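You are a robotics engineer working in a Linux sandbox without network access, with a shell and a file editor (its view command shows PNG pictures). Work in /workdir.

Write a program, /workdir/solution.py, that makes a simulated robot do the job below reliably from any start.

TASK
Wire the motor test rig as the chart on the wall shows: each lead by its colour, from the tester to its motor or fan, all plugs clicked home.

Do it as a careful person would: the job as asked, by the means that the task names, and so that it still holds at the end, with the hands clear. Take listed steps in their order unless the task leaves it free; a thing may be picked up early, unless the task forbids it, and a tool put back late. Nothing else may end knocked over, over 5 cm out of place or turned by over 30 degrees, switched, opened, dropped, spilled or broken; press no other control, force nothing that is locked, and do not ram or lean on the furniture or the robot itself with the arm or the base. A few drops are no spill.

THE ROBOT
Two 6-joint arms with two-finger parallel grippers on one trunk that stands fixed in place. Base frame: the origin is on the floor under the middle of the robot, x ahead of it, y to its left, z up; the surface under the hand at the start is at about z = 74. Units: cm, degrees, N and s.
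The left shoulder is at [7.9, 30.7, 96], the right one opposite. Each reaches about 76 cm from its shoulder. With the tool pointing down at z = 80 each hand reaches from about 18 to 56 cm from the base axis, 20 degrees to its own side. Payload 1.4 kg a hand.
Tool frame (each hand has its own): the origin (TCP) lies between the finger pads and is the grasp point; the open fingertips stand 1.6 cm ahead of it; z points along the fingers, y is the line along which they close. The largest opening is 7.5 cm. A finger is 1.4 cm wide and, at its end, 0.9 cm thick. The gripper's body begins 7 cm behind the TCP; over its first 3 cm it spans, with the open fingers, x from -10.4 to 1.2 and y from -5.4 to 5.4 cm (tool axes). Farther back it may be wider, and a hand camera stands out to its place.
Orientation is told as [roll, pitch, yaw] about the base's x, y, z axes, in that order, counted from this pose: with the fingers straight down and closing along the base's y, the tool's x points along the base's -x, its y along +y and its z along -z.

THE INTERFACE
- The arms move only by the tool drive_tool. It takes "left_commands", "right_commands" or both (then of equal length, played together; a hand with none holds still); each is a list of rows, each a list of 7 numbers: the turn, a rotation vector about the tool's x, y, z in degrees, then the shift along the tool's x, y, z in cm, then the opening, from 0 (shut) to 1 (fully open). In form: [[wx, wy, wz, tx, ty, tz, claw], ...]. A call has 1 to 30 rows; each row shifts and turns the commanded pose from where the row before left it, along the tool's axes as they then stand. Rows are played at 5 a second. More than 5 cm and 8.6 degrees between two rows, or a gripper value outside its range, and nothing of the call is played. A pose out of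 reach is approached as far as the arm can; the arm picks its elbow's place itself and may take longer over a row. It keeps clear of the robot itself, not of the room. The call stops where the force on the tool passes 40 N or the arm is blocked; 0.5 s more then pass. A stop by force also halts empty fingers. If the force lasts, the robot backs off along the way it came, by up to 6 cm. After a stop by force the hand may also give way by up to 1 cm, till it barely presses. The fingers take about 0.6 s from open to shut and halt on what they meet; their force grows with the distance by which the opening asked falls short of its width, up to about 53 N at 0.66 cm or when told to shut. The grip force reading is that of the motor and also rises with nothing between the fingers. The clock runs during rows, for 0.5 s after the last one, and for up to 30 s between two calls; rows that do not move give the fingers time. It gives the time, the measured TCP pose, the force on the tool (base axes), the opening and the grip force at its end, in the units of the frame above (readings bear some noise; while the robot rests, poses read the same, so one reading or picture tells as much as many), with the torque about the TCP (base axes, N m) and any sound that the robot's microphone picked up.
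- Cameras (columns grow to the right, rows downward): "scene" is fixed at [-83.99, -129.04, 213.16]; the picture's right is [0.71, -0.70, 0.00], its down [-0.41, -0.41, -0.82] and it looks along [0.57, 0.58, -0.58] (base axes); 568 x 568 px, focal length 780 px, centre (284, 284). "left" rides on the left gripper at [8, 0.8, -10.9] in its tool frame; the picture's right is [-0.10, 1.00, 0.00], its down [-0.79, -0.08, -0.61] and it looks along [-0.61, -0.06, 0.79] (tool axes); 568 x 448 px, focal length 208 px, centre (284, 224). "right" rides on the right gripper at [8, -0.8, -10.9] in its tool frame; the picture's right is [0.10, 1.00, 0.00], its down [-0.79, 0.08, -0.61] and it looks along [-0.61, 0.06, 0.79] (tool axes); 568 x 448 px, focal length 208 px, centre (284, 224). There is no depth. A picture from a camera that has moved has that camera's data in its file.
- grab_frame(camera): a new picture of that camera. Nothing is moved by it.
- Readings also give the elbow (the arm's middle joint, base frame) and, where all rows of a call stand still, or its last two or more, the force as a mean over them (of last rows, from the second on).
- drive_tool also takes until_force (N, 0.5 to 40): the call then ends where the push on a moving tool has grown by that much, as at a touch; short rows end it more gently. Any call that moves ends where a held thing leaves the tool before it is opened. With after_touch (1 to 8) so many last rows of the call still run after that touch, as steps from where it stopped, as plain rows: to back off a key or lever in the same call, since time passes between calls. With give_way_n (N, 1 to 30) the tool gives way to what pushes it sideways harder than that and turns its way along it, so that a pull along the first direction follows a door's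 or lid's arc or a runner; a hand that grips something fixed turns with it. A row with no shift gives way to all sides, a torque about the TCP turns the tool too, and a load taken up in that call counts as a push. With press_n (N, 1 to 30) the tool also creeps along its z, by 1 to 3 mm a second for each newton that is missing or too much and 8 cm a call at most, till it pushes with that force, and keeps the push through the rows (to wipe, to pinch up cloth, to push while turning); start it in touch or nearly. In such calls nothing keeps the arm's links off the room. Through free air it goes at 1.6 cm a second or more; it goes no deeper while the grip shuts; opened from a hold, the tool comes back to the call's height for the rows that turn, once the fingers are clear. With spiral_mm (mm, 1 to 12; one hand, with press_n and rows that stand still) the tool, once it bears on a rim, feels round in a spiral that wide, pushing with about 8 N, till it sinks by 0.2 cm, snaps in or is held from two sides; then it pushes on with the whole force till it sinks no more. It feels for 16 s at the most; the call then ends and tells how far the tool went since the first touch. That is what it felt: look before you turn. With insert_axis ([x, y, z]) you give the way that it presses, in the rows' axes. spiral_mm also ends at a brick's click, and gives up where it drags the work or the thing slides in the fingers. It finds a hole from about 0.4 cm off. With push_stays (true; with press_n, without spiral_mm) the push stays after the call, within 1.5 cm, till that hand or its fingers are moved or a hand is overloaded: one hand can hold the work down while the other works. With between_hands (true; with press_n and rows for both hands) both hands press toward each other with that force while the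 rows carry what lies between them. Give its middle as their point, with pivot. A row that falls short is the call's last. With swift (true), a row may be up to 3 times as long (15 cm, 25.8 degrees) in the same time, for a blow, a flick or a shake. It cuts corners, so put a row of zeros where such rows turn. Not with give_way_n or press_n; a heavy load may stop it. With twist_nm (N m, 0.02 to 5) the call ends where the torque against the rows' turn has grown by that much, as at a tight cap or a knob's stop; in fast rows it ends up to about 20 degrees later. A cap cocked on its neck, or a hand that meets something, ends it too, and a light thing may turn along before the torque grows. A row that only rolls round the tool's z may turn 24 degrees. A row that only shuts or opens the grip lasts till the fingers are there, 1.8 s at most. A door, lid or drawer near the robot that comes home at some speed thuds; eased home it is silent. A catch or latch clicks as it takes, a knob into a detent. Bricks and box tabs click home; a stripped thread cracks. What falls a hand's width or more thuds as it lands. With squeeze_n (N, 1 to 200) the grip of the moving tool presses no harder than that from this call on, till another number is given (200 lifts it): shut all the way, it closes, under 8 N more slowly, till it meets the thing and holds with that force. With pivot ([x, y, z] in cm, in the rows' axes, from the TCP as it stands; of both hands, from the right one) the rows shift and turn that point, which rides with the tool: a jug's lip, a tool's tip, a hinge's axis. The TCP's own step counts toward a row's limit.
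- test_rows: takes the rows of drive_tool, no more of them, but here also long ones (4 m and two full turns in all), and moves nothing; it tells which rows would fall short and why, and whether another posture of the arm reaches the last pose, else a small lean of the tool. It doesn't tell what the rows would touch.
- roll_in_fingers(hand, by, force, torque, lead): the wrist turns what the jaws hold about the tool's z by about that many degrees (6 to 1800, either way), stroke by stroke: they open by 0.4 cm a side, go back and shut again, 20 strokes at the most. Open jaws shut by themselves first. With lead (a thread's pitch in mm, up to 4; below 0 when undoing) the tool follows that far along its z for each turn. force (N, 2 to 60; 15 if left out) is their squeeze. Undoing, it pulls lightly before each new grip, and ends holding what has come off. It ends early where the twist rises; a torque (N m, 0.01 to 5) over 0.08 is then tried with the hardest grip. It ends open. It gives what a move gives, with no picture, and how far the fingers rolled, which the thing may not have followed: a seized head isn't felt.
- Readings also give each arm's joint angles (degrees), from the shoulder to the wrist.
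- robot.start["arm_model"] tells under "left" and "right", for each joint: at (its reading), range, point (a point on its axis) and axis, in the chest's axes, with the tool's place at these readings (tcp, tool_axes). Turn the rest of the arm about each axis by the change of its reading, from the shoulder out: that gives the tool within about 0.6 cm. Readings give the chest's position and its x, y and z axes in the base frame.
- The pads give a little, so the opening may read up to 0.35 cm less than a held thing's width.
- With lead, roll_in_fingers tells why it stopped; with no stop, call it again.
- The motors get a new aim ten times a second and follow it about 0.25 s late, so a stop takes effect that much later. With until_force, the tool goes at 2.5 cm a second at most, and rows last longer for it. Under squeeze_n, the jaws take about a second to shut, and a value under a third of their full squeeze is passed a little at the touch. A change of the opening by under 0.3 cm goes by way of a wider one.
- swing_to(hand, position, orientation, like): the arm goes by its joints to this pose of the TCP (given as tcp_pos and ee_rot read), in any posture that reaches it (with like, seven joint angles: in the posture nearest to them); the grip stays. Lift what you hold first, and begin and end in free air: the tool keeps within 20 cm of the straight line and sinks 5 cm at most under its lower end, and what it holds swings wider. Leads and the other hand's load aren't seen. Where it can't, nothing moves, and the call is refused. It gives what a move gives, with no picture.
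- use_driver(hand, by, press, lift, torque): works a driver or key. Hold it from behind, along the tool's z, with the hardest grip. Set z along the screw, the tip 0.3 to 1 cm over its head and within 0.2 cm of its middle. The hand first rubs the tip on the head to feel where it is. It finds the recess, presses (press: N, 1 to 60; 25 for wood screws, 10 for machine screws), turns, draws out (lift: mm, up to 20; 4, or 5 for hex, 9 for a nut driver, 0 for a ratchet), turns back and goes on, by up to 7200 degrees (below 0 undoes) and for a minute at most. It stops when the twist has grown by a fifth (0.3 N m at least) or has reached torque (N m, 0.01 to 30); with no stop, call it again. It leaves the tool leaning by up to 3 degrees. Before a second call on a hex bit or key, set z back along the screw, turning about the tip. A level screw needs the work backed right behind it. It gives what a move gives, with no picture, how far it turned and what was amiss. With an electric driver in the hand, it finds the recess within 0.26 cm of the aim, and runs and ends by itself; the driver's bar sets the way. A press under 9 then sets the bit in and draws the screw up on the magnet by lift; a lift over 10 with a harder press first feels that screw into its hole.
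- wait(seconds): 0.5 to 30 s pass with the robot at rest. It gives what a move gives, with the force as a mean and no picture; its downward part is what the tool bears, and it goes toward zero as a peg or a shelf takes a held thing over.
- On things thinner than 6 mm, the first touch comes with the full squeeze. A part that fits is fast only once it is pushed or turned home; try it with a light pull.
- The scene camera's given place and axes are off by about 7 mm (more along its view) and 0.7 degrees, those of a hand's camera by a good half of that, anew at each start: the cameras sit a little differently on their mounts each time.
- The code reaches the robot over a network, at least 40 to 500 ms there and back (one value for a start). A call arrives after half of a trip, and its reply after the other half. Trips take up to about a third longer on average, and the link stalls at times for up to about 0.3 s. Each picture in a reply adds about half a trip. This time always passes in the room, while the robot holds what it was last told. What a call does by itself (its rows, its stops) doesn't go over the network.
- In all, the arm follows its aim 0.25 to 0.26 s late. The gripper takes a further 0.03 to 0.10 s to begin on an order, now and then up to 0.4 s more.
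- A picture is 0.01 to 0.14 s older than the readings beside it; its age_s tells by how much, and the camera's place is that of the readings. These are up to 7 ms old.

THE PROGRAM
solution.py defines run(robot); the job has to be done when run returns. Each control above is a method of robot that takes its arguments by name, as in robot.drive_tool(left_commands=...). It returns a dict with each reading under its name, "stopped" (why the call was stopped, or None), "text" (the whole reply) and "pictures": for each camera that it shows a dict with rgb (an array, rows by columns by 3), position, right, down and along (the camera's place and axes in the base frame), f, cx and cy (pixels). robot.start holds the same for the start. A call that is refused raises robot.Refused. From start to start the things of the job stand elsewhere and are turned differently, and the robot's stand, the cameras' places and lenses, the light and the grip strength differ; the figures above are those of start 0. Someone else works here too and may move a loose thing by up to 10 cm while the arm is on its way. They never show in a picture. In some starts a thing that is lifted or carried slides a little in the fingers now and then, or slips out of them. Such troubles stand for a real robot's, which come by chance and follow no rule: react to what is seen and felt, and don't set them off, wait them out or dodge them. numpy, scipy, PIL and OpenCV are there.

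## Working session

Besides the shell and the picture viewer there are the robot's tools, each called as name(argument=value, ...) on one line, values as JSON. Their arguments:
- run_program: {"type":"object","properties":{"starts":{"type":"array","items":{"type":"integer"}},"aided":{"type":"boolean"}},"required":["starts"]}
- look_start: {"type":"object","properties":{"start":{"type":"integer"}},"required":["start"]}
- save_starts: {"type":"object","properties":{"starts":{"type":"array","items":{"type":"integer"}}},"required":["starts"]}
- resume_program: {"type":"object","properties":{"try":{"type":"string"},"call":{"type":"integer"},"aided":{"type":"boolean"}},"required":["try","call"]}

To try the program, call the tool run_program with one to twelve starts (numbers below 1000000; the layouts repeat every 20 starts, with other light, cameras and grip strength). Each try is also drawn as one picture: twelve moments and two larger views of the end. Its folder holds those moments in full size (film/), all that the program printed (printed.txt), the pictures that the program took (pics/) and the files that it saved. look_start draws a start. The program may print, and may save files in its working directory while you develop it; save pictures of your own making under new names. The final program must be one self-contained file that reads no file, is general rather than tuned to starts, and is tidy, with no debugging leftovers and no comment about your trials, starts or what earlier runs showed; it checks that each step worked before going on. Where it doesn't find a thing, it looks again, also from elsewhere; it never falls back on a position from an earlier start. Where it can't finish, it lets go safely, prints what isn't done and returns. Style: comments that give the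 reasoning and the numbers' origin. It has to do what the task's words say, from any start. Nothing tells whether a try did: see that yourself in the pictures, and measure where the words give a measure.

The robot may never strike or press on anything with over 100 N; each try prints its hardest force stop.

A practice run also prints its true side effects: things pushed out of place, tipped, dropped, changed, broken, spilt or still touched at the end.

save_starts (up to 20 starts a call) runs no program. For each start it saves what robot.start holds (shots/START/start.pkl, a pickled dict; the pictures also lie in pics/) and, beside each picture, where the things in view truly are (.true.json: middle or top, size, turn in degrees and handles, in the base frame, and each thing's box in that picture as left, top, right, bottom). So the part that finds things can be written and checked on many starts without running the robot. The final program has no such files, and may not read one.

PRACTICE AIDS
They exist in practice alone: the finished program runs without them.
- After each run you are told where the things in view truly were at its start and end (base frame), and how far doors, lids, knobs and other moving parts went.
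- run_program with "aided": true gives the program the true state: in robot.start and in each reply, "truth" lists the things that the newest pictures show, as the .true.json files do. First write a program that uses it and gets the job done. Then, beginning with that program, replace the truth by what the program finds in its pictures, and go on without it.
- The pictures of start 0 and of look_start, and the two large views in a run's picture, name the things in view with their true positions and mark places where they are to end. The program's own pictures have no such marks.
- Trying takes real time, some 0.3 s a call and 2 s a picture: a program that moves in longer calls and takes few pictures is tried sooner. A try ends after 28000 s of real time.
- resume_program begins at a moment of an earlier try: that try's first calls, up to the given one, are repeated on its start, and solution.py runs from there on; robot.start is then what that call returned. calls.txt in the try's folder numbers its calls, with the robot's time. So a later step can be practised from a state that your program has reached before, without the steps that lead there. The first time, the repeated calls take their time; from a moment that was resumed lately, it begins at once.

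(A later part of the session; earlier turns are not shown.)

```bash
cd /workdir && ls -la . src runs && cat src/a_vision.py
```

```text
.:
total 1872
drwxr-xr-x  8 agent agent    4096 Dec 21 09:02 .
drwxr-xr-x 22 root  root     4096 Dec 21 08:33 ..
-rw-r--r--  1 agent agent    3633 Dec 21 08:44 ba0.py
-rw-r--r--  1 agent agent    2768 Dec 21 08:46 ba1.py
-rw-r--r--  1 agent agent    2483 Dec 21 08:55 ba2.py
-rw-r--r--  1 agent agent    3687 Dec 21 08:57 ba3.py
-rw-r--r--  1 agent agent    3776 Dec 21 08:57 det.py
-rw-r--r--  1 agent agent     905 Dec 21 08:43 dv.py
-rw-r--r--  1 agent agent    3577 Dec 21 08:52 edg.py
-rw-r--r--  1 agent agent    3110 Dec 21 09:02 exp1.py
-rw-r--r--  1 agent agent    1565 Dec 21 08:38 lib0.py
-rw-r--r--  1 agent agent     865 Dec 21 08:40 mont.py
-rw-r--r--  1 agent agent     810 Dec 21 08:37 montage.py
drwxr-xr-x  2 agent agent    4096 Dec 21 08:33 pics
-rw-r--r--  1 agent agent 1650881 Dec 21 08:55 plugs4.pkl
-rw-r--r--  1 agent agent  103816 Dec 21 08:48 reg4.pkl
-rw-r--r--  1 agent agent    5713 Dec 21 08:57 rigm.py
drwxr-xr-x  7 agent agent    4096 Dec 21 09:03 runs
drwxr-xr-x 22 agent agent    4096 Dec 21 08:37 shots
-rw-r--r--  1 agent agent   41697 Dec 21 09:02 solution.py
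drwxr-xr-x  2 agent agent    4096 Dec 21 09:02 src
drwxr-xr-x  3 agent agent    4096 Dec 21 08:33 start0
-rw-r--r--  1 agent agent     714 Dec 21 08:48 t1.py
-rw-r--r--  1 agent agent     772 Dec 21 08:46 t2.py
-rw-r--r--  1 agent agent     921 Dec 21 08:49 t3.py
-rw-r--r--  1 agent agent    1475 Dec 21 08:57 t4.py
-rw-r--r--  1 agent agent    6278 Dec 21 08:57 true4.pkl
drwxr-xr-x  2 agent agent    4096 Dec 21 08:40 view

runs:
total 28
drwxr-xr-x 7 agent agent 4096 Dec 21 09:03 .
drwxr-xr-x 8 agent agent 4096 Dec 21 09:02 ..
drwxr-xr-x 3 agent agent 4096 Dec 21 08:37 002_start1
drwxr-xr-x 4 agent agent 4096 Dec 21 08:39 003_start1
drwxr-xr-x 4 agent agent 4096 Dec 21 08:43 004_start10
drwxr-xr-x 4 agent agent 4096 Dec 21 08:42 004_start4
drwxr-xr-x 4 agent agent 4096 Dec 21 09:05 005_start1

src:
total 52
drwxr-xr-x 2 agent agent  4096 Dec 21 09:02 .
drwxr-xr-x 8 agent agent  4096 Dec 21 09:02 ..
-rw-r--r-- 1 agent agent 26779 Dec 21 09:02 a_vision.py
-rw-r--r-- 1 agent agent 10209 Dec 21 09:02 b_arm.py
-rw-r--r-- 1 agent agent  1599 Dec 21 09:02 dev.py
import itertools
import re
from functools import lru_cache

import cv2
import numpy as np
from scipy import ndimage
from scipy.spatial import ConvexHull
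from scipy.spatial.transform import Rotation

# --------------------------------------------------------------------------
# Poses: 4 x 4 matrices, cm and degrees. "Rig frame": the origin is the middle
# of the tester's Z socket, x goes into the sockets, y to the left, z up.
# --------------------------------------------------------------------------


def pose(xyz=(0, 0, 0), roll=0.0, pitch=0.0, yaw=0.0):
    T = np.eye(4)
    T[:3, :3] = Rotation.from_euler("xyz", [roll, pitch, yaw], degrees=True).as_matrix()
    T[:3, 3] = xyz
    return T


def from_step(step):
    """The pose for a shift (cm) and a rotation vector (degrees)."""
    T = np.eye(4)
    T[:3, :3] = cv2.Rodrigues(np.radians(np.asarray(step[3:], float)))[0]
    T[:3, 3] = step[:3]
    return T


def to_step(T):
    return np.r_[T[:3, 3], Rotation.from_matrix(T[:3, :3]).as_rotvec(degrees=True)]


def inv(T):
    out = np.eye(4)
    out[:3, :3] = T[:3, :3].T
    out[:3, 3] = -T[:3, 3] @ T[:3, :3]
    return out


def apply(T, points):
    return np.asarray(points, float) @ T[:3, :3].T + T[:3, 3]


def shifted(T, xyz):
    return pose(xyz) @ T


def heading(T):
    return np.degrees(np.arctan2(T[1, 0], T[0, 0]))


def jacobian(function, x, h=1e-3):
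    at = function(x)
    return at, np.array([(function(x + d) - at) / h for d in np.eye(len(x)) * h]).T


def ramp(value, zero, one):
    return np.clip((value - zero) / (one - zero), 0, 1)


DOWN = pose(pitch=180)  # the tool's axes at ee_rot = [0, 0, 0]

# --------------------------------------------------------------------------
# The things of the job
# --------------------------------------------------------------------------

CHANNELS = ("X", "Y", "Z", "E", "FAN")  # the chart's rows, from the top
COLOURS = ("red", "green", "blue", "yellow", "white")

# The rig is one rigid unit. All ten sockets lie in its front plane (x = 0) at
# one height; these are their y, and the cap height of the label over each.
SOCKETS = {
    ("tester", "X"): (7.41, 1.60), ("tester", "Y"): (3.70, 1.60), ("tester", "Z"): (0.0, 1.60),
    ("tester", "E"): (-3.70, 1.60), ("tester", "FAN"): (-7.41, 1.06),
    ("load", "X"): (22.24, 1.79), ("load", "Y"): (14.78, 1.79), ("load", "Z"): (-14.76, 1.86),
    ("load", "E"): (-21.31, 1.86), ("load", "FAN"): (-27.87, 1.41),
}
LABEL_Z = 2.26  # the labels' middle over the sockets' middle
MAT_Z = -4.0    # the mat that the leads lie on

# A plug, in its own frame (x toward the nose, origin in the body's middle).
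BODY = (2.2, 1.6, 1.2)
NOSE = (0.8, 1.1, 0.6)
BOOT = 0.9      # the black cone behind the body
BEVEL = 0.025   # rounded edges draw the body's outline in by this much

# The labels' bold sans letters as outlines, in hundredths of their height.
GLYPHS = {
    "X": [[(74, 0), (49, 40), (23, 0), (1, 0), (36, 53), (4, 100), (26, 100), (49, 65), (71, 100),
           (93, 100), (62, 53), (96, 0)]],
    "Y": [[(59, 41), (59, 0), (38, 0), (38, 41), (2, 100), (24, 100), (48, 58), (73, 100), (95, 100)]],
    "Z": [[(85, 0), (4, 0), (4, 15), (58, 84), (10, 84), (10, 100), (82, 100), (82, 85), (28, 16), (85, 16)]],
    "E": [[(10, 0), (10, 100), (88, 100), (88, 84), (31, 84), (31, 59), (84, 59), (84, 43), (31, 43),
           (31, 16), (91, 16), (91, 0)]],
    "FAN": [[(31, 84), (31, 53), (82, 53), (82, 37), (31, 37), (31, 0), (10, 0), (10, 100), (83, 100), (83, 84)],
            [(161, 0), (152, 26), (114, 26), (105, 0), (84, 0), (121, 100), (146, 100), (182, 0)],
            [(133, 85), (119, 41), (148, 41)],
            [(256, 0), (214, 75), (214, 0), (195, 0), (195, 100), (219, 100), (262, 25), (262, 100),
             (281, 100), (281, 0)]],
}

# The right hand's open fingers as its camera sees their outline (tool frame);
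# the left hand is its mirror image.
FINGER_OUTLINE = [
    [(0.65, 6.21, -5.99), (0.61, 3.68, 1.33)],
    [(0.45, 3.75, 1.46), (-0.72, 3.70, 1.28), (-4.30, 3.91, -2.72)],
    [(0.34, -6.20, -6.78), (0.47, -6.11, -4.98), (0.53, -4.47, -1.20), (0.47, -4.02, 1.58)],
    [(0.32, -3.75, 1.67), (-1.01, -3.70, 0.99), (-3.83, -3.84, -2.34)],
]
# A hull round one finger (y counted outward from its pad) and round the palm.
FINGER_HULL = [(0.55, 0, 1.7), (-0.9, 0, 1.5), (0.55, 0.35, 1.7), (-0.9, 0.35, 1.5), (0.6, 2.45, -4.9),
               (1.0, 0, -6.8), (-8.0, 0, -6.8), (1.0, 2.6, -6.8), (-8.0, 2.6, -6.8)]
PALM_HULL = list(itertools.product((-10.4, 1.3), (-5.6, 5.6), (-14.0, -6.4)))
OPENING = 7.5


class Solid:
    """A convex body: its corners, faces and edges."""

    def __init__(self, corners, creased=True):
        self.corners = np.array(corners, float)
        hull = ConvexHull(self.corners)
        self.faces = hull.equations
        self.creased = creased
        self.edges = [(*np.delete(triangle, k), i, j)
                      for i, (triangle, neighbours) in enumerate(zip(hull.simplices, hull.neighbors))
                      for k, j in enumerate(neighbours)
                      if j > i and self.faces[i, :3] @ self.faces[j, :3] < 0.9999]

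    def hides(self, points, eye):
        a = points @ self.faces[:, :3].T + self.faces[:, 3]
        b = self.faces[:, :3] @ eye + self.faces[:, 3]
        t = a / np.where(abs(a - b) < 1e-9, 1e-9, a - b)
        return np.where(a > b, t, 0).max(1).clip(0) < np.where(a < b, t, 1).min(1).clip(None, 1) - 1e-4


def block(x0, x1, width, height):
    return Solid(list(itertools.product((x0, x1), (-width / 2, width / 2), (-height / 2, height / 2))))


def cone(x0, r0, x1, r1):
    return Solid([(x, r * np.cos(a), r * np.sin(a)) for x, r in ((x0, r0), (x1, r1))
                  for a in np.arange(12) * np.pi / 6], creased=False)


HALF = BODY[0] / 2
TIP = HALF + NOSE[0]
PLUG_PARTS = (block(-HALF + BEVEL, HALF - BEVEL, BODY[1] - 2 * BEVEL, BODY[2] - 2 * BEVEL),
              block(HALF, TIP, NOSE[1], NOSE[2]),
              cone(-HALF, 0.38, -HALF - BOOT, 0.26))
PLUG_CORNERS = np.vstack([part.corners for part in PLUG_PARTS])
CABLE_START = cone(-HALF - BOOT, 0.3, -HALF - BOOT - 3, 0.5)  # widens, as the cable may bend

# --------------------------------------------------------------------------
# Pictures
# --------------------------------------------------------------------------


class View:
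    """A hand camera's picture and that camera's pose `cam` in the rig frame."""

    def __init__(self, picture, cam):
        self.rgb = np.asarray(picture["rgb"])
        self.f = picture["f"]
        self.centre = np.array([picture["cx"], picture["cy"]]) - 0.5
        self.cam = cam
        self.grey = self.rgb.astype(np.float32).mean(2)
        # The root evens out the contrast of edges in light and in shade.
        self.even = np.sqrt(self.rgb.astype(np.float32) * 255)
        self.free = np.ones(self.grey.shape, np.uint8)  # 0 where the hand is in the way
        self.located = False
        self._likeness = None

    @property
    def eye(self):
        return self.cam[:3, 3]

    def depth(self, points):
        return (np.asarray(points) - self.eye) @ self.cam[:3, 2]

    def pixels(self, points, cam=None):
        cam = self.cam if cam is None else cam
        c = (np.asarray(points) - cam[:3, 3]) @ cam[:3, :3]
        return c[..., :2] / np.maximum(c[..., 2:], 1e-2) * self.f + self.centre

    def inside(self, uv, margin=2):
        h, w = self.grey.shape
        return (uv > margin).all(-1) & (uv < (w - 1 - margin, h - 1 - margin)).all(-1)

    def on_plane(self, uv, axis, level, cam=None):
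        """Where the rays through these pixels meet the plane point[axis] = level."""
        cam = self.cam if cam is None else cam
        uv = np.asarray(uv, float)
        rays = np.concatenate([(uv - self.centre) / self.f, np.ones(uv.shape[:-1] + (1,))], -1) @ cam[:3, :3].T
        along = rays[..., axis:axis + 1]
        return cam[:3, 3] + rays * (level - cam[axis, 3]) / np.where(abs(along) < 1e-6, 1e-6, along)

    def cover(self, points, margin=2):
        hull = cv2.convexHull(self.pixels(points).round().astype(np.int32))
        cv2.fillConvexPoly(self.free, hull, 0)
        cv2.polylines(self.free, [hull], True, 0, 2 * margin)

    def sample(self, image, uv, how=cv2.INTER_CUBIC):
        uv = np.clip(uv, -1e4, 1e4).astype(np.float32)
        return cv2.remap(image, uv[..., 0], uv[..., 1], how, borderMode=cv2.BORDER_REPLICATE)

    def front_patch(self, middle, shape, pitch):
        """A square-on picture of the rig's front plane, and which of it is seen."""
        y, z = np.meshgrid(middle[1] - (np.arange(shape[1]) - (shape[1] - 1) / 2) * pitch,
                           middle[2] - (np.arange(shape[0]) - (shape[0] - 1) / 2) * pitch)
        uv = self.pixels(np.stack([0 * y, y, z], -1))
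        return self.sample(self.grey, uv), self.inside(uv) & (self.sample(self.free, uv, cv2.INTER_NEAREST) > 0)

    def front_pixel_size(self, middle):
        spans = self.pixels(middle + np.array([[0, 0.1, 0], [0, 0, 0.1]])) - self.pixels(middle)
        return 0.1 / np.sqrt(abs(np.linalg.det(spans)) + 1e-6)

    @property
    def likeness(self):
        """For each lead colour, and for "dark", how much each pixel looks like it (0 to 1).

        Colours go by ratios of channels, which shade leaves alone; the limits lie between
        the leads' dyes and the nearest other thing (the wooden board, the blue-grey mat).
        White and dark go by the brightness against the surroundings."""
        if self._likeness is None:
            rgb = self.rgb.astype(np.float32) + 4
            r, g, b = cv2.split(rgb)
            low, high = rgb.min(2), rgb.max(2)

            def around(a):
                small = cv2.resize(a, None, fx=0.25, fy=0.25, interpolation=cv2.INTER_AREA)
                return cv2.resize(cv2.medianBlur(small.clip(1, 255).astype(np.uint8), 25), a.shape[::-1])

            self._likeness = {
                "red": ramp(1 - np.maximum(g, b) / r, 0.4, 0.6),
                "green": ramp(1 - np.maximum(r, b) / g, 0.1, 0.25),
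                "blue": ramp(1 - np.maximum(r, g) / b, 0.24, 0.4),
                "yellow": ramp(1 - b / np.minimum(r, g), 0.42, 0.65) * ramp(g / r, 0.55, 0.65),
                "white": ramp(low / around(low), 1.15, 1.5) * ramp(low / high, 0.6, 0.7),
                "dark": ramp(high / around(high), 0.75, 0.5),
            }
        return self._likeness


def robust_fit(misses, start, spread, weights, scale, group=1):
    """Least squares with a prior (zero mean, covariance `spread`) in which misses beyond
    `scale` count less and less. Gives the result, its covariance and each miss's weight."""
    x, prior = np.array(start, float), np.linalg.inv(spread)
    trust = np.ones(len(weights))
    for round_ in range(5):
        r, J = jacobian(misses, x)
        if round_:
            trust = np.repeat(1 / (1 + (r.reshape(-1, group) ** 2).sum(1) / scale ** 2), group)
        w = weights * trust
        information = J.T @ (J * w[:, None]) + prior
        x -= np.linalg.solve(information, J.T @ (w * r) + prior @ x)
    return x, np.linalg.inv(information), trust[::group]


def find_edges(view, ends, reach):
    """For short lines in the picture, the nearest strong edge within `reach` pixels across
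    each: a point on it, the line's normal and how clear the edge is (0 to 1)."""
    along = ends[:, 1] - ends[:, 0]
    normal = along[:, ::-1] * [1, -1] / np.linalg.norm(along, axis=1, keepdims=True)
    across = np.arange(-reach - 1, reach + 1.01, 0.5)
    uv = (ends[:, None, None, 0] + np.linspace(0, 1, 5)[:, None, None] * along[:, None, None]
          + across[:, None] * normal[:, None, None])
    profile = view.sample(view.even, uv.reshape(-1, len(across), 2)).reshape(len(ends), 5, -1, 3).mean(1)
    slope = np.linalg.norm(profile[:, 2:] - profile[:, :-2], axis=2)
    across, mid = across[2:-2], slope[:, 1:-1]
    score = ((mid >= slope[:, :-2]) & (mid >= slope[:, 2:])) * np.sqrt(mid) * np.exp(-0.5 * (across / reach) ** 2)
    k, i = score.argmax(1), np.arange(len(ends))
    a, b, c = slope[i, k], slope[i, k + 1], slope[i, k + 2]
    offset = np.clip(across[k] + 0.25 * (a - c) / np.minimum(a - 2 * b + c, -1e-6), -reach, reach)
    clear = b / (b + 8) * (score.max(1) > 0) * view.inside(ends.mean(1))  # 8: a few times the grain
    return ends.mean(1) + normal * offset[:, None], normal, clear


def split(a, b, count):
    """An edge in `count` pieces, without its ends, where other edges blur in."""
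    t = np.linspace(0.08, 0.92, count + 1)[:, None]
    points = np.asarray(a) * (1 - t) + np.asarray(b) * t
    return np.stack([points[:-1], points[1:]], 1)


# --------------------------------------------------------------------------
# Where the camera is: on the hand (by the fingers), to the rig (by the labels)
# --------------------------------------------------------------------------


def find_mount(view, mirror):
    """The camera's true pose in the tool frame from the open fingers' outline, or None.
    Here view.cam is the given pose in the tool frame."""
    given = view.cam
    lines = [np.array(line) * [1, mirror, 1] for line in FINGER_OUTLINE]
    pieces = np.vstack([split(a, b, max(2, int(np.linalg.norm(view.pixels(a) - view.pixels(b)) / 7)))
                        for line in lines for a, b in zip(line, line[1:])])
    middles = pieces.mean(1)
    along = np.diff(view.pixels(pieces), axis=1)[:, 0]
    normal = along[:, ::-1] * [1, -1] / np.linalg.norm(along, axis=1, keepdims=True)
    smooth = cv2.GaussianBlur(view.even.mean(2), (0, 0), 1.2)
    slopes = np.dstack([cv2.Sobel(smooth, -1, 1, 0), cv2.Sobel(smooth, -1, 0, 1)]) / 8
    # The mount is off by some 4 mm: try shifts up to three times that.
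    shifts = np.array(list(itertools.product(np.arange(-1.2, 1.21, 0.08), repeat=3)))
    found = view.sample(slopes, view.pixels(middles - shifts[:, None]), cv2.INTER_LINEAR)
    best = shifts[np.minimum(abs((found * normal).sum(2)), 6).mean(1).argmax()]
    x = np.r_[best @ given[:3, :3], 0, 0, 0]
    for reach in (3, 2, 1.5):
        uv, normal, clear = find_edges(view, view.pixels(pieces, given @ from_step(x)), reach)
        x, _, trust = robust_fit(lambda s: ((view.pixels(middles, given @ from_step(s)) - uv) * normal).sum(1),
                                 x, np.diag([0.35] * 3 + [0.3] * 3) ** 2, clear / 0.5 ** 2, 0.8)
    return given @ from_step(x) if (clear * trust).mean() > 0.35 else None


PRINT_PITCH = 0.06  # cm per pixel of the drawn labels, about what the camera resolves close up


def rectangle(width, height):
    return np.array([(-1, -1), (1, -1), (1, 1), (-1, 1)]) * (width / 2, height / 2)


def outlines(socket, part):
    """What is printed at a socket, about the middle of that part: its "label", its "mouth"
    (a light frame on the dark tester, a dark slot on the light plates) or "both"."""
    if part == "mouth":
        return [rectangle(1.23, 0.72)] + ([rectangle(1.35, 0.84)] if socket[0] == "tester" else [])
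    if part == "label":
        strokes = [np.array(stroke, float) for stroke in GLYPHS[socket[1]]]
        middle = (np.vstack(strokes).min(0) + np.vstack(strokes).max(0)) / 2
        return [(stroke - middle) / 100 * SOCKETS[socket][1] for stroke in strokes]
    return ([o + (0, LABEL_Z - PART_Z["both"]) for o in outlines(socket, "label")]
            + [o - (0, PART_Z["both"]) for o in outlines(socket, "mouth")])


PART_Z = {"mouth": 0.0, "label": LABEL_Z, "both": 1.3}


@lru_cache(maxsize=None)
def drawing(socket, part, blur):
    shapes = outlines(socket, part)
    half = np.abs(np.vstack(shapes)).max(0) + 0.33
    if part == "both":
        half[0] = max(half[0], 1.6)
    w, h = (2 * np.round(half / PRINT_PITCH / 2).astype(int) * 2 + 1).tolist()
    fine = np.zeros((6 * h, 6 * w), np.uint8)
    cv2.fillPoly(fine, [np.round((s * (1, -1) / PRINT_PITCH * 6 + (3 * w - 0.5, 3 * h - 0.5)) * 16).astype(np.int32)
                        for s in shapes], 255, shift=4)
    ink = cv2.resize(fine.astype(np.float32) / 255, (w, h), interpolation=cv2.INTER_AREA)
    return cv2.GaussianBlur(ink, (0, 0), blur / PRINT_PITCH) * (1 if socket[0] == "tester" else -1)


def print_at(view, socket, part, softness):
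    """A part's middle, the size of a pixel there and its drawing, blurred to match."""
    middle = np.array([0, SOCKETS[socket][0], PART_Z[part]])
    if view.depth(middle) < 4 or not view.inside(view.pixels(middle)):
        return None
    size = view.front_pixel_size(middle)
    return middle, size, drawing(socket, part, round(float(np.clip(softness * size, 0.03, 0.3)), 2))


def rough_marks(view, reach):
    """Each label's best match within `reach` cm of where it is expected, as
    (pixel, true place, weight), without those that disagree with most others."""
    found = []
    for socket in SOCKETS:
        seen = print_at(view, socket, "both", 0.9)
        if seen is None:
            continue
        middle, _, model = seen
        model, pitch = model[::2, ::2], 2 * PRINT_PITCH
        n = int(reach / pitch)
        patch, _ = view.front_patch(middle, np.add(model.shape, 2 * n), pitch)
        _, match, _, (j, i) = cv2.minMaxLoc(cv2.matchTemplate(patch, model, cv2.TM_CCOEFF_NORMED))
        if match > 0.6:
            found.append((middle, np.array([0, n - j, n - i]) * pitch))
    # A wrong camera pose shifts the labels by an amount that changes evenly along the rig.
    agreed = []
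    for (m0, d0), (m1, d1) in itertools.combinations(found, 2):
        slope = (d1 - d0) / (m1[1] - m0[1])
        fits = [(m, d) for m, d in found if np.linalg.norm(d0 + slope * (m[1] - m0[1]) - d) < 0.4 + 0.15 * reach]
        if np.linalg.norm(slope) < 0.1 + 0.03 * reach and len(fits) > len(agreed):
            agreed = fits
    return [(view.pixels(m + d), m, np.eye(2) / 0.15) for m, d in agreed]


def exact_marks(view, filled):
    """The same to a fraction of a pixel, for each label and empty socket: the patch is
    explained by the drawing, its slopes (the shift), its blur and an uneven light."""
    marks = []
    for socket, part in itertools.product(SOCKETS, ("label", "mouth")):
        seen = None if part == "mouth" and socket in filled else print_at(view, socket, part, 0.65)
        if seen is None:
            continue
        middle, size, model = seen
        patch, ok = view.front_patch(middle, model.shape, PRINT_PITCH)
        if ok.mean() < 0.3 or model[ok].std() < 0.5 * model.std():
            continue
        down, right = np.gradient(model, PRINT_PITCH)
        rows, columns = np.indices(model.shape) * PRINT_PITCH
        A = np.stack([model, right, down, cv2.Laplacian(model, -1), 1 + 0 * model, rows, columns], -1)[ok]
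        w = np.ones(len(A))
        for _ in range(3):
            normal = A.T @ (A * w[:, None]) + 1e-6 * np.eye(7)
            x = np.linalg.solve(normal, A.T @ (patch[ok] * w))
            rest = patch[ok] - A @ x
            w = 1 / (1 + (rest / (3.7 * np.median(abs(rest)) + 0.03 * abs(x[0]) + 1e-3)) ** 2)
        if x[0] <= 0 or (A[:, :3] @ x[:3]).std() < 1.3 * rest.std():
            continue  # covered by a cable, or drowned in a reflection
        # Some six camera pixels share their noise; a twelfth of a pixel remains at best.
        spread = (np.linalg.inv(normal)[1:3, 1:3] * 6 * (rest.std() / x[0] * size / PRINT_PITCH) ** 2
                  + np.eye(2) * (size / 12) ** 2)
        marks.append((view.pixels(middle + [0, *x[1:3] / x[0]]), middle,
                      np.linalg.cholesky(np.linalg.inv(spread)).T))
    return marks


def locate(view, spread, reach, filled=(), start=(0,) * 6):
    """Corrects view.cam by the rig's labels. `spread` is the covariance of its error.
    Gives the correction, its covariance and the number of marks that agree, or None."""
    expected, x = view.cam, np.array(start, float)
    stages = [lambda r=r: rough_marks(view, r) for r in ([reach, 1.0] if reach > 1 else [reach])]
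    for stage in stages + [lambda: exact_marks(view, filled)] * 3:
        view.cam = expected @ from_step(x)
        marks = stage()
        if len(marks) < 2:
            continue
        uv, places, weights = map(np.array, zip(*marks))

        def misses(step):
            off = view.on_plane(uv, 0, 0.0, expected @ from_step(step)) - places
            return np.einsum("nij,nj->ni", weights, off[:, 1:]).ravel()

        x, left, trust = robust_fit(misses, x, spread, np.ones(2 * len(marks)), 2.5, group=2)
    agreeing = int((trust > 0.4).sum()) if len(marks) >= 2 else 0
    view.located = agreeing >= 3 and agreeing >= 0.6 * len(marks)
    view.cam = expected @ from_step(x) if view.located else expected
    return (x, left, agreeing) if view.located else None


# --------------------------------------------------------------------------
# Plugs
# --------------------------------------------------------------------------


def plug_edges(view, T):
    """The pieces of a plug's edges that show from this camera, in the plug's frame."""
    eye, seen = apply(inv(T), view.eye), []
    for part in PLUG_PARTS:
        facing = part.faces[:, :3] @ eye + part.faces[:, 3] > 0
        pieces = [np.zeros((0, 2, 3))]
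        for a, b, i, j in part.edges:
            if facing[i] != facing[j] or (facing[i] and part.creased):
                length = np.linalg.norm(np.diff(view.pixels(apply(T, part.corners[[a, b]])), axis=0))
                if length > 1.5:
                    pieces.append(split(part.corners[a], part.corners[b], int(np.clip(round(length / 4), 1, 12))))
        pieces = np.vstack(pieces)
        for other in PLUG_PARTS + (CABLE_START,):
            if other is not part:
                pieces = pieces[~(other.hides(pieces[:, 0], eye) | other.hides(pieces[:, 1], eye))]
        seen.append(pieces)
    return np.vstack(seen)


def fit_plug(view, T, spread, start=(0,) * 6):
    """Moves a plug's pose till its edges lie on the picture's. `spread` tells how far it
    may go (cm and degrees, own axes). Gives the pose and the share of edges that fit."""
    x = np.array(start, float)
    for reach in (2.5, 2, 1.5):
        now = T @ from_step(x)
        pieces = plug_edges(view, now)
        if len(pieces) < 6:
            return T, 0.0
        uv, normal, clear = find_edges(view, view.pixels(apply(now, pieces)), reach)
        middles = pieces.mean(1)
        x, _, trust = robust_fit(lambda s: ((view.pixels(apply(T @ from_step(s), middles)) - uv) * normal).sum(1),
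                                 x, np.diag(np.square(spread)), clear / 0.4 ** 2, 0.35 * reach)
    return T @ from_step(x), float((clear * trust).mean())


def colour_misfit(view, colour, T, slack=0):
    """How badly the picture shows a body of this colour with a white nose and a black boot
    at pose T (0: perfectly, 1: nothing there), at the best shift within `slack` pixels;
    and the pixel that the plug's middle then has."""
    middle = view.pixels(T[:3, 3])
    ring = 0.3 * view.f / max(view.depth(T[:3, 3]), 3)  # a rim round the plug must be free of it
    half = int(min(np.abs(view.pixels(apply(T, PLUG_CORNERS)) - middle).max() + ring, 90)) + 2
    size, white = 2 * half + 1, 255 * (colour == "white")
    model, weight = np.zeros((3 * size, 3 * size, 3), np.uint8), np.zeros((3 * size, 3 * size), np.uint8)
    body, nose, boot = PLUG_PARTS
    parts = [(nose, (white, 255, 0)), (body, (255, white, 0)), (boot, (0, 0, 255))]
    for part, paint in parts[::-1 if apply(inv(T), view.eye)[0] > 0 else 1]:
        corners = (view.pixels(apply(T, part.corners)) - middle + half + 0.5) * 3 - 0.5
        hull = cv2.convexHull(np.round(corners.clip(-2000, 2000) * 4).astype(np.int32))
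        cv2.fillConvexPoly(model, hull, paint, shift=2)
        cv2.fillConvexPoly(weight, hull, 255, shift=2)
        cv2.polylines(weight, [hull], True, 255, max(1, int(6 * ring)), shift=2)
    model, weight = (cv2.resize(a, (size, size), interpolation=cv2.INTER_AREA).astype(np.float32) / 255
                     for a in (model, weight))
    weight = weight[..., None] * np.float32([1, 0.6, 0.6])
    patch = np.dstack([cv2.getRectSubPix(view.likeness[name], (size + 2 * slack,) * 2, tuple(middle.tolist()))
                       for name in (colour, "white", "dark")])
    misfit = 1 + (cv2.matchTemplate(patch * patch, weight, cv2.TM_CCORR)
                  - 2 * cv2.matchTemplate(patch, weight * model, cv2.TM_CCORR)) / (weight * model * model).sum()
    least, _, at, _ = cv2.minMaxLoc(misfit)
    return least, middle + at - slack


class Plug:
    """A plug as seen: its colour, pose and how well it matched (good from about 0.2 up)."""

    def __init__(self, colour, T, score):
        self.colour, self.T, self.score = colour, T, score

    @property
    def place(self):
        return self.T[:3, 3]

    @property
    def on_side(self):
        return abs(self.T[2, 1]) > abs(self.T[2, 2])


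def find_plugs(view, colour, near=None, within=4.0):
    """The plugs of this colour that lie on the bench, the clearest first."""
    level = MAT_Z + BODY[2] / 2
    ground = view.on_plane(np.dstack(np.indices(view.grey.shape)[::-1]), 2, level)
    depth = view.depth(ground)
    bench = (depth > 3) & (depth < 55) & (ground[..., 0] < 0.5) & (ground[..., 0] > -45) & (view.free > 0)
    # Plugs are where the colour is thicker than a cable (radius 0.2) can be.
    blob = ((view.likeness[colour] > 0.5) & bench).astype(np.uint8)
    radius = cv2.distanceTransform(blob, cv2.DIST_L2, 5) * depth / view.f
    cores, count = ndimage.label(radius > 0.42)
    plugs = []
    for core in (cores == k for k in range(1, count + 1)):
        place = np.average(ground[core], 0, radius[core] ** 4)
        if radius[core].max() > 1.8 or (near is not None and np.linalg.norm((place - near)[:2]) > within):
            continue
        slack, best = int(0.8 * view.f / view.depth(place)) + 1, None
        for roll, height in ((0, BODY[2]), (90, BODY[1])):
            misfit, uv, yaw = min(((*colour_misfit(view, colour, pose(place, roll, 0, yaw), slack), yaw)
                                   for yaw in range(0, 360, 15)), key=lambda tried: tried[0])
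            if misfit > 0.7:
                continue
            T = pose(view.on_plane(uv, 2, MAT_Z + height / 2), roll, 0, yaw)
            T, fit = fit_plug(view, T, [0.6, 0.6, 0.6, 3, 12, 3] if roll else [0.6, 0.6, 0.6, 3, 3, 12])
            plug = Plug(colour, T, fit - colour_misfit(view, colour, T)[0])
            if best is None or plug.score > best.score:
                best = plug
        if best and best.score > 0 and view.inside(view.pixels(best.place), 6):
            plugs.append(best)
    plugs.sort(key=lambda plug: -plug.score)
    return [plug for k, plug in enumerate(plugs)
            if all(np.linalg.norm(plug.place - better.place) > 1.4 for better in plugs[:k])]
```

```bash
cd /workdir && cat src/b_arm.py src/dev.py exp1.py dv.py mont.py
```

```text
# --------------------------------------------------------------------------
# The arms
# --------------------------------------------------------------------------


class Chain:
    """An arm's six joints, from robot.start["arm_model"]."""

    def __init__(self, model, chest):
        self.used = [k for k, axis in enumerate(model["axis"]) if any(axis)]
        self.at, self.limits, axes, self.points = (np.array(model[key], float)[self.used]
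                                                   for key in ("at", "range", "axis", "point"))
        self.axes = axes / np.linalg.norm(axes, axis=1, keepdims=True)
        self.chest = chest
        self.tool = pose(model["tcp"])
        self.tool[:3, :3] = Rotation.from_matrix(np.array(model["tool_axes"]).T).as_matrix()

    def forward(self, angles):
        """The tool's pose, and how it shifts and turns for a degree of each joint."""
        T, axes, points = self.chest, [], []
        for axis, point, turn in zip(self.axes, self.points, angles - self.at):
            axes.append(T[:3, :3] @ axis)
            points.append(apply(T, point))
            step = from_step(np.r_[0, 0, 0, axis * turn])
            step[:3, 3] = point - step[:3, :3] @ point
            T = T @ step
        T = T @ self.tool
        return T, np.hstack([np.radians(np.cross(axes, T[:3, 3] - np.array(points))), axes]).T

    def inverse(self, T, angles):
        """The joint angles near `angles` that come closest to T, and the miss that is left."""
        for _ in range(40):
            now, J = self.forward(angles)
            miss = np.r_[T[:3, 3] - now[:3, 3], to_step(T @ inv(now))[3:]]
            if np.abs(miss).max() < 1e-5:
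                break
            step = np.linalg.solve(J.T @ J + 1e-4 * np.eye(6), J.T @ miss)
            angles = angles + step * min(1, 15 / np.abs(step).max())
        return angles, np.linalg.norm(miss)


class Estimate:
    """A Kalman filter for what stands between the readings and the rig: the rig's place
    (x, y, z, yaw in the base frame) and, for each arm, the six joints' zero errors and a
    remainder at the tool (sag, play) that holds only near where it was seen."""

    RIG, RIG_SPREAD = (50.0, 0.0, 78.0, 0.0), (6.0, 6.0, 0.3, 8.0)  # just ahead, on the bench
    JOINT_SPREAD = (1.0, 1.5, 1.5, 3.0, 2.0, 3.0)  # adds up to the "2 to 6 degrees" at the tool
    LOCAL_SPREAD = np.array([0.15] * 3 + [0.35] * 3)
    LOCAL_RANGE = 25.0  # cm (or twice as many degrees) of travel in which the remainder changes

    def __init__(self):
        self.x = np.r_[self.RIG, np.zeros(24)]
        self.P = np.diag(np.r_[self.RIG_SPREAD, np.tile(np.r_[self.JOINT_SPREAD, self.LOCAL_SPREAD], 2)] ** 2)

    @staticmethod
    def joints(arm):
        return slice(4 + 12 * arm.index, 10 + 12 * arm.index)

    @staticmethod
    def local(arm):
        return slice(10 + 12 * arm.index, 16 + 12 * arm.index)

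    @property
    def rig(self):
        return pose(self.x[:3], yaw=self.x[3])

    def tool(self, arm, angles, x=None):
        """The true tool pose in the rig frame when the joints read `angles`."""
        x = self.x if x is None else x
        return (inv(pose(x[:3], yaw=x[3])) @ arm.chain.forward(angles + x[self.joints(arm)])[0]
                @ from_step(x[self.local(arm)]))

    def angles(self, arm, tool, near):
        """The joint readings at which the tool truly has this pose, and the miss."""
        errors = self.x[self.joints(arm)]
        angles, miss = arm.chain.inverse(self.rig @ tool @ inv(from_step(self.x[self.local(arm)])), near + errors)
        return angles - errors, miss

    def forget(self, arm, travel):
        keep, part = np.exp(-travel / self.LOCAL_RANGE), self.local(arm)
        self.x[part] *= keep
        self.P[part] *= keep
        self.P[:, part] *= keep
        self.P[part, part] += np.diag(self.LOCAL_SPREAD ** 2) * (1 - keep ** 2)

    def learn(self, arm, angles, view, filled, starts):
        """Locates the view and takes that in. Tells whether it worked."""
        expected = view.cam
        _, J = jacobian(lambda x: to_step(inv(expected) @ self.tool(arm, angles, x) @ arm.mount), self.x)
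        spread = J @ self.P @ J.T
        doubt = np.sqrt(np.trace(spread[:3, :3])) + 0.4 * np.sqrt(np.trace(spread[3:, 3:]))  # cm at the rig
        best = None
        for start in starts:
            view.cam = expected
            result = locate(view, spread, float(np.clip(2 * doubt, 1.0, 7.0)), filled, J[:, :4] @ start)
            if result and (best is None or result[2] > best[2]):
                best = result
                if best[2] >= 10:
                    break
        view.located = best is not None and best[2] >= (6 if doubt > 2 else 3)
        view.cam = expected
        if view.located:
            step, left, _ = best
            view.cam = expected @ from_step(step)
            gain = self.P @ J.T @ np.linalg.inv(spread)
            change = gain @ step
            for _ in range(3):  # the first corrections are too large for one linear step
                change += gain @ (step - to_step(inv(expected) @ self.tool(arm, angles, self.x + change) @ arm.mount))
            self.x = self.x + change
            self.P = self.P - gain @ (spread - left) @ gain.T
        return view.located


class Arm:
    """One arm with its camera. Poses are true poses in the rig frame unless named "read"."""

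    def __init__(self, robot, side, estimate):
        self.robot, self.side, self.estimate = robot, side, estimate
        self.index, self.outward = (0, 1) if side == "left" else (1, -1)
        start = robot.start
        chest = pose(start["chest position"])
        chest[:3, :3] = Rotation.from_matrix(np.array(start["chest axes"]).T).as_matrix()
        self.chain = Chain(start["arm_model"][side], chest)
        self.take(start)
        self.command = self.read
        self.claw = min(1.0, self.width / OPENING)
        self.given_mount = self.mount = inv(self.read) @ self.camera_of(start["pictures"][side])
        self.seen_from = self.read

    @staticmethod
    def camera_of(picture):
        T = pose(picture["position"])
        T[:3, :3] = Rotation.from_matrix(np.array([picture[key] for key in ("right", "down", "along")]).T).as_matrix()
        return T

    def take(self, reply):
        self.reply = reply
        self.width = reply[self.side + "_width"]
        self.force = np.array(reply[self.side + "_wrist_force"], float)
        self.angles = np.array(reply[self.side + "_joint angles"], float)[self.chain.used]
        self.set_read(pose(reply[self.side + "_tcp_pos"], *reply[self.side + "_ee_rot"]) @ DOWN)

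    def set_read(self, read):
        self.read = read
        self.angles, _ = self.chain.inverse(read, self.angles)  # finer than the joints' own readings

    @property
    def tool(self):
        return self.estimate.tool(self, self.angles)

    def read_for(self, tool):
        return self.chain.forward(self.estimate.angles(self, tool, self.angles)[0])[0]

    def rows(self, start, goals, step=3.0, turn=6.0):
        """Rows along straight lines through these read poses."""
        rows = []
        for goal in goals:
            rotation, shift = to_step(inv(start) @ goal)[3:], goal[:3, 3] - start[:3, 3]
            count = int(max(1, np.ceil(np.linalg.norm(shift) / step), np.ceil(np.linalg.norm(rotation) / turn)))
            for _ in range(count):
                row = np.r_[shift / count @ start[:3, :3], rotation / count]
                rows.append([*row[3:].tolist(), *row[:3].tolist(), self.claw])
                start = start @ from_step(row)
        return rows

    def drive(self, rows, **options):
        """Plays rows and keeps track of the commanded pose. Tells whether all went through."""
        for first in range(0, len(rows), 30):
            part = rows[first:first + 30]
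            self.take(self.robot.drive_tool(**{self.side + "_commands": part}, **options))
            for row in part:
                self.command = self.command @ from_step(row[3:6] + row[:3])
            if self.reply["stopped"] or "out of reach" in self.reply["text"]:
                self.command = self.read
                return False
        return True

    def go_read(self, *goals, step=3.0, turn=6.0, **options):
        return self.drive(self.rows(self.command, goals, step, turn), **options)

    def go(self, *goals, **options):
        return self.go_read(*map(self.read_for, goals), **options)

    def nudge(self, goal, **options):
        """Moves the command by what the tool is short of the goal, which makes up for friction."""
        return self.go_read(self.command @ inv(self.read) @ self.read_for(goal), **options)

    def grip(self, opening, **options):
        self.claw = opening / OPENING
        return self.drive([[0, 0, 0, 0, 0, 0, self.claw]], **options)

    def picture(self):
        return self.robot.grab_frame(camera=self.side)["pictures"][self.side]

    def calibrate(self):
        """Finds the camera's true mount from the fully open fingers."""
        self.take(self.robot.wait(seconds=0.5))
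        picture = self.picture()
        self.given_mount = inv(self.read) @ self.camera_of(picture)
        mount = find_mount(View(picture, self.given_mount), -self.outward)
        self.mount = self.given_mount if mount is None else mount
        return mount is not None

    def look(self, filled=(), held=None, starts=((0, 0, 0, 0),)):
        """A new view, located by the rig's labels where they show."""
        picture = self.picture()
        self.set_read(self.camera_of(picture) @ inv(self.given_mount))
        moved = to_step(inv(self.seen_from) @ self.read)
        self.estimate.forget(self, 0.5 + np.linalg.norm(moved[:3]) + np.linalg.norm(moved[3:]) / 2)
        self.seen_from = self.read
        tool = self.tool
        view = View(picture, tool @ self.mount)
        for side in (1, -1):
            view.cover(apply(tool, (np.array(FINGER_HULL) + (0, self.width / 2, 0)) * (1, side, 1)))
        view.cover(apply(tool, PALM_HULL))
        if held is not None:
            view.cover(apply(tool @ held, PLUG_CORNERS))
        self.estimate.learn(self, self.angles, view, filled, starts)
        return view


# ---- development only ----
import pickle, time
np.set_printoptions(suppress=True, linewidth=200, precision=2)
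LOG = []
class Spy:
    def __init__(s, robot): s.r = robot; s.start = robot.start; s.Refused = robot.Refused; s.n = 0; s.truth = robot.start.get('truth'); s.t=0
    def __getattr__(s, name):
        f = getattr(s.r, name)
        def call(**kw):
            s.n += 1
            r = f(**kw)
            if r.get('truth'): s.truth = r['truth']
            s.t = r.get('t', s.t)
            extra = [l for l in r['text'].split('\n') if not l.startswith(('left_', 'right_', 'chest', 't:', 'taken', 'left joints allow', 'right joints allow'))]
            if extra and name != 'test_rows': print('   #%d' % s.n, ' | '.join(extra)[:330])
            LOG.append(dict(n=s.n, name=name, kw=kw, r={k: v for k, v in r.items() if k != 'pictures'}))
            return r
        return call
_look = Arm.look
def look(self, *a, **k):
    before = self.tool; t = time.time()
    v = _look(self, *a, **k)
    LOG[-1].update(side=self.side, cam=v.cam, tool=self.tool, mount=self.mount, width=self.width, x=self.estimate.x.copy(), located=v.located, args=(a, k))
    d = to_step(inv(before) @ self.tool); R = before[:3, :3]
    print('   #%d look %s %s tool' % (self.robot.n, self.side[0], 'ok' if v.located else 'NOT LOCATED'), show(self.tool @ DOWN), 'corr', R @ d[:3], (R @ d[3:]).round(1))
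    return v
Arm.look = look
def show(T): return '%s %s' % (T[:3, 3].round(2), Rotation.from_matrix(T[:3, :3]).as_euler('xyz', degrees=True).round(1))
def dump():
    pickle.dump(LOG, open('log.pkl', 'wb'))
def tp(robot,est,colour,near):
    c=[(np.linalg.norm(apply(inv(est.rig),t['centre'])-near),t) for t in robot.truth if t['name']==colour+' plug']
    if not c: return ''
    t=min(c,key=lambda a:a[0])[1]
    return 'TRUE %s %s yaw %.0f tilt %s'%(t['centre'],apply(inv(est.rig),t['centre']),t['yaw']+90-est.x[3],t.get('tilt'))
def run(robot):
    robot=Spy(robot)
    try: main(robot)
    finally: dump()
def main(robot):
    est=Estimate(); L,R=Arm(robot,'left',est),Arm(robot,'right',est)
    L.go_read(pose((27,46,100))@DOWN)
    a=R
    a.go_read(pose((32,-14,96),pitch=-10)@DOWN); print(a.calibrate(),to_step(inv(a.given_mount)@a.mount),a.given_mount[:3,3])
    a.go_read(pose((33,-12,95),pitch=-30)@DOWN)
    a.look(starts=[(dx,0,0,w) for w in (0,-8,8) for dx in (0,-4,4)]); print(est.x)
    a.go(pose((-15,-12,12),pitch=-10)@DOWN); v=a.look()
    P={c:find_plugs(v,c) for c in COLOURS}
    for c in P:
        for p in P[c]: print(c,show(p.T),round(p.score,2),tp(robot,est,c,p.place))
    GR=pose((-1.0,0,1.12),pitch=-40)@DOWN
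    filled=[]
    for c,p,s in (('blue',P['blue'][0],('load','Z')),('blue',P['blue'][1],('tester','Z')),('red',P['red'][0],('load','E'))):
        a.grip(3.4)
        flat=lambda p:pose((*p.place[:2],MAT_Z+.6),yaw=heading(p.T))
        a.go(shifted(flat(p)@GR,(0,0,8)),shifted(flat(p)@GR,(0,0,3)))
        for h in (1.5,0):
            v=a.look(filled); p=find_plugs(v,c,p.place)[0]; print('plug',show(p.T),round(p.score,2),tp(robot,est,c,p.place))
            a.nudge(shifted(flat(p)@GR,(0,0,h)),step=1)
        v=a.look(filled); print('force',a.force)
        T,fit=fit_plug(v,p.T,[.3,.3,.3,3,3,3]); print('open',show(T),fit); held=inv(a.tool)@T
        a.grip(0); print('width',a.width,a.reply['right_grasp_force'],a.force)
        v=a.look(filled,held); T,fit=fit_plug(v,a.tool@held,[.3,.3,.3,3,6,3]); print('shut',show(T),fit,tp(robot,est,c,T[:3,3])); held=inv(a.tool)@T; print('held',show(GR@held))
        a.go(shifted(a.tool,(0,0,5)))
        goal=lambda d:pose((-TIP-d,SOCKETS[s][0],0))@inv(held)
        for d in (3,1,.3,.3):
            v=a.look(filled,held); T,fit=fit_plug(v,a.tool@held,[.3,.3,.3,3,6,3]); held=inv(a.tool)@T
            print('tip',apply(T,(TIP,0,0))-(0,SOCKETS[s][0],0),show(T),round(fit,2),'held',show(GR@held),tp(robot,est,c,T[:3,3]))
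            (a.go if d==3 else a.nudge)(goal(d))
        for k in range(7):
            a.go_read(shifted(a.command,est.rig[:3,0]*.3))
            pre=apply(a.tool@held,(TIP,0,0))-(0,SOCKETS[s][0],0)
            v=a.look(filled,held); T,fit=fit_plug(v,a.tool@held,[.3,.3,.3,3,6,3]); held=inv(a.tool)@T
            print('push',pre,apply(T,(TIP,0,0))-(0,SOCKETS[s][0],0),show(T),round(fit,2),'held',show(GR@held),'F',a.force,'lag',a.read[:3,3]-a.command[:3,3],tp(robot,est,c,T[:3,3]))
            if a.force[0]<-25: break
        robot.grab_frame(camera='scene')
        a.command_keep=a.command
        a.nudge(shifted(a.tool,(-.3,0,0)))
        a.grip(2.4); a.go(shifted(a.tool,(-1.5,0,3)),shifted(a.tool,(-6,0,8))); filled.append(s)
        v=a.look(filled); print(tp(robot,est,c,T[:3,3]))
    print(est.x)
import pickle,numpy as np,cv2,json
from PIL import Image
from scipy.spatial.transform import Rotation as Rot
def load(run): return pickle.load(open(f'runs/{run}/log.pkl','rb'))
def camR(p): return np.array([p['right'],p['down'],p['along']],float).T
def proj(p,X):
    c=(np.asarray(X,float)-p['position'])@camR(p)
    return np.stack([p['cx']+p['f']*c[...,0]/c[...,2],p['cy']+p['f']*c[...,1]/c[...,2]],-1)
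def save(im,n='a'): Image.fromarray(np.clip(im,0,255).astype(np.uint8)).save(f'view/{n}.png')
def up(im,k): return cv2.resize(np.ascontiguousarray(im),None,fx=k,fy=k,interpolation=cv2.INTER_CUBIC)
def tile(ims,cols):
    h=max(i.shape[0] for i in ims); w=max(i.shape[1] for i in ims)
    ims=[np.pad(i,((0,h-i.shape[0]),(0,w-i.shape[1]),(0,0))) for i in ims]
    while len(ims)%cols: ims.append(np.zeros_like(ims[0]))
    return np.vstack([np.hstack(ims[i:i+cols]) for i in range(0,len(ims),cols)])
import sys,cv2,numpy as np
from PIL import Image
# usage: mont.py out cols scale crop(x0,y0,x1,y1|-) rot files...
out,cols,sc,crop,rot=sys.argv[1:6]; cols=int(cols); sc=float(sc)
ims=[]
for f in sys.argv[6:]:
    im=np.array(Image.open(f).convert('RGB'))
    if crop!='-':
        x0,y0,x1,y1=map(int,crop.split(',')); im=im[y0:y1,x0:x1]
    if rot=='1': im=im[::-1,::-1]
    im=cv2.resize(np.ascontiguousarray(im),None,fx=sc,fy=sc,interpolation=cv2.INTER_CUBIC if sc>1 else cv2.INTER_AREA)
    cv2.putText(im,f.split('/')[-1][:-4],(3,14),0,0.5,(255,255,0),1)
    ims.append(im)
h=max(i.shape[0] for i in ims); w=max(i.shape[1] for i in ims)
ims=[np.pad(i,((0,h-i.shape[0]),(0,w-i.shape[1]),(0,0))) for i in ims]
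while len(ims)%cols: ims.append(np.zeros_like(ims[0]))
Image.fromarray(np.vstack([np.hstack(ims[i:i+cols]) for i in range(0,len(ims),cols)])).save(out)
```

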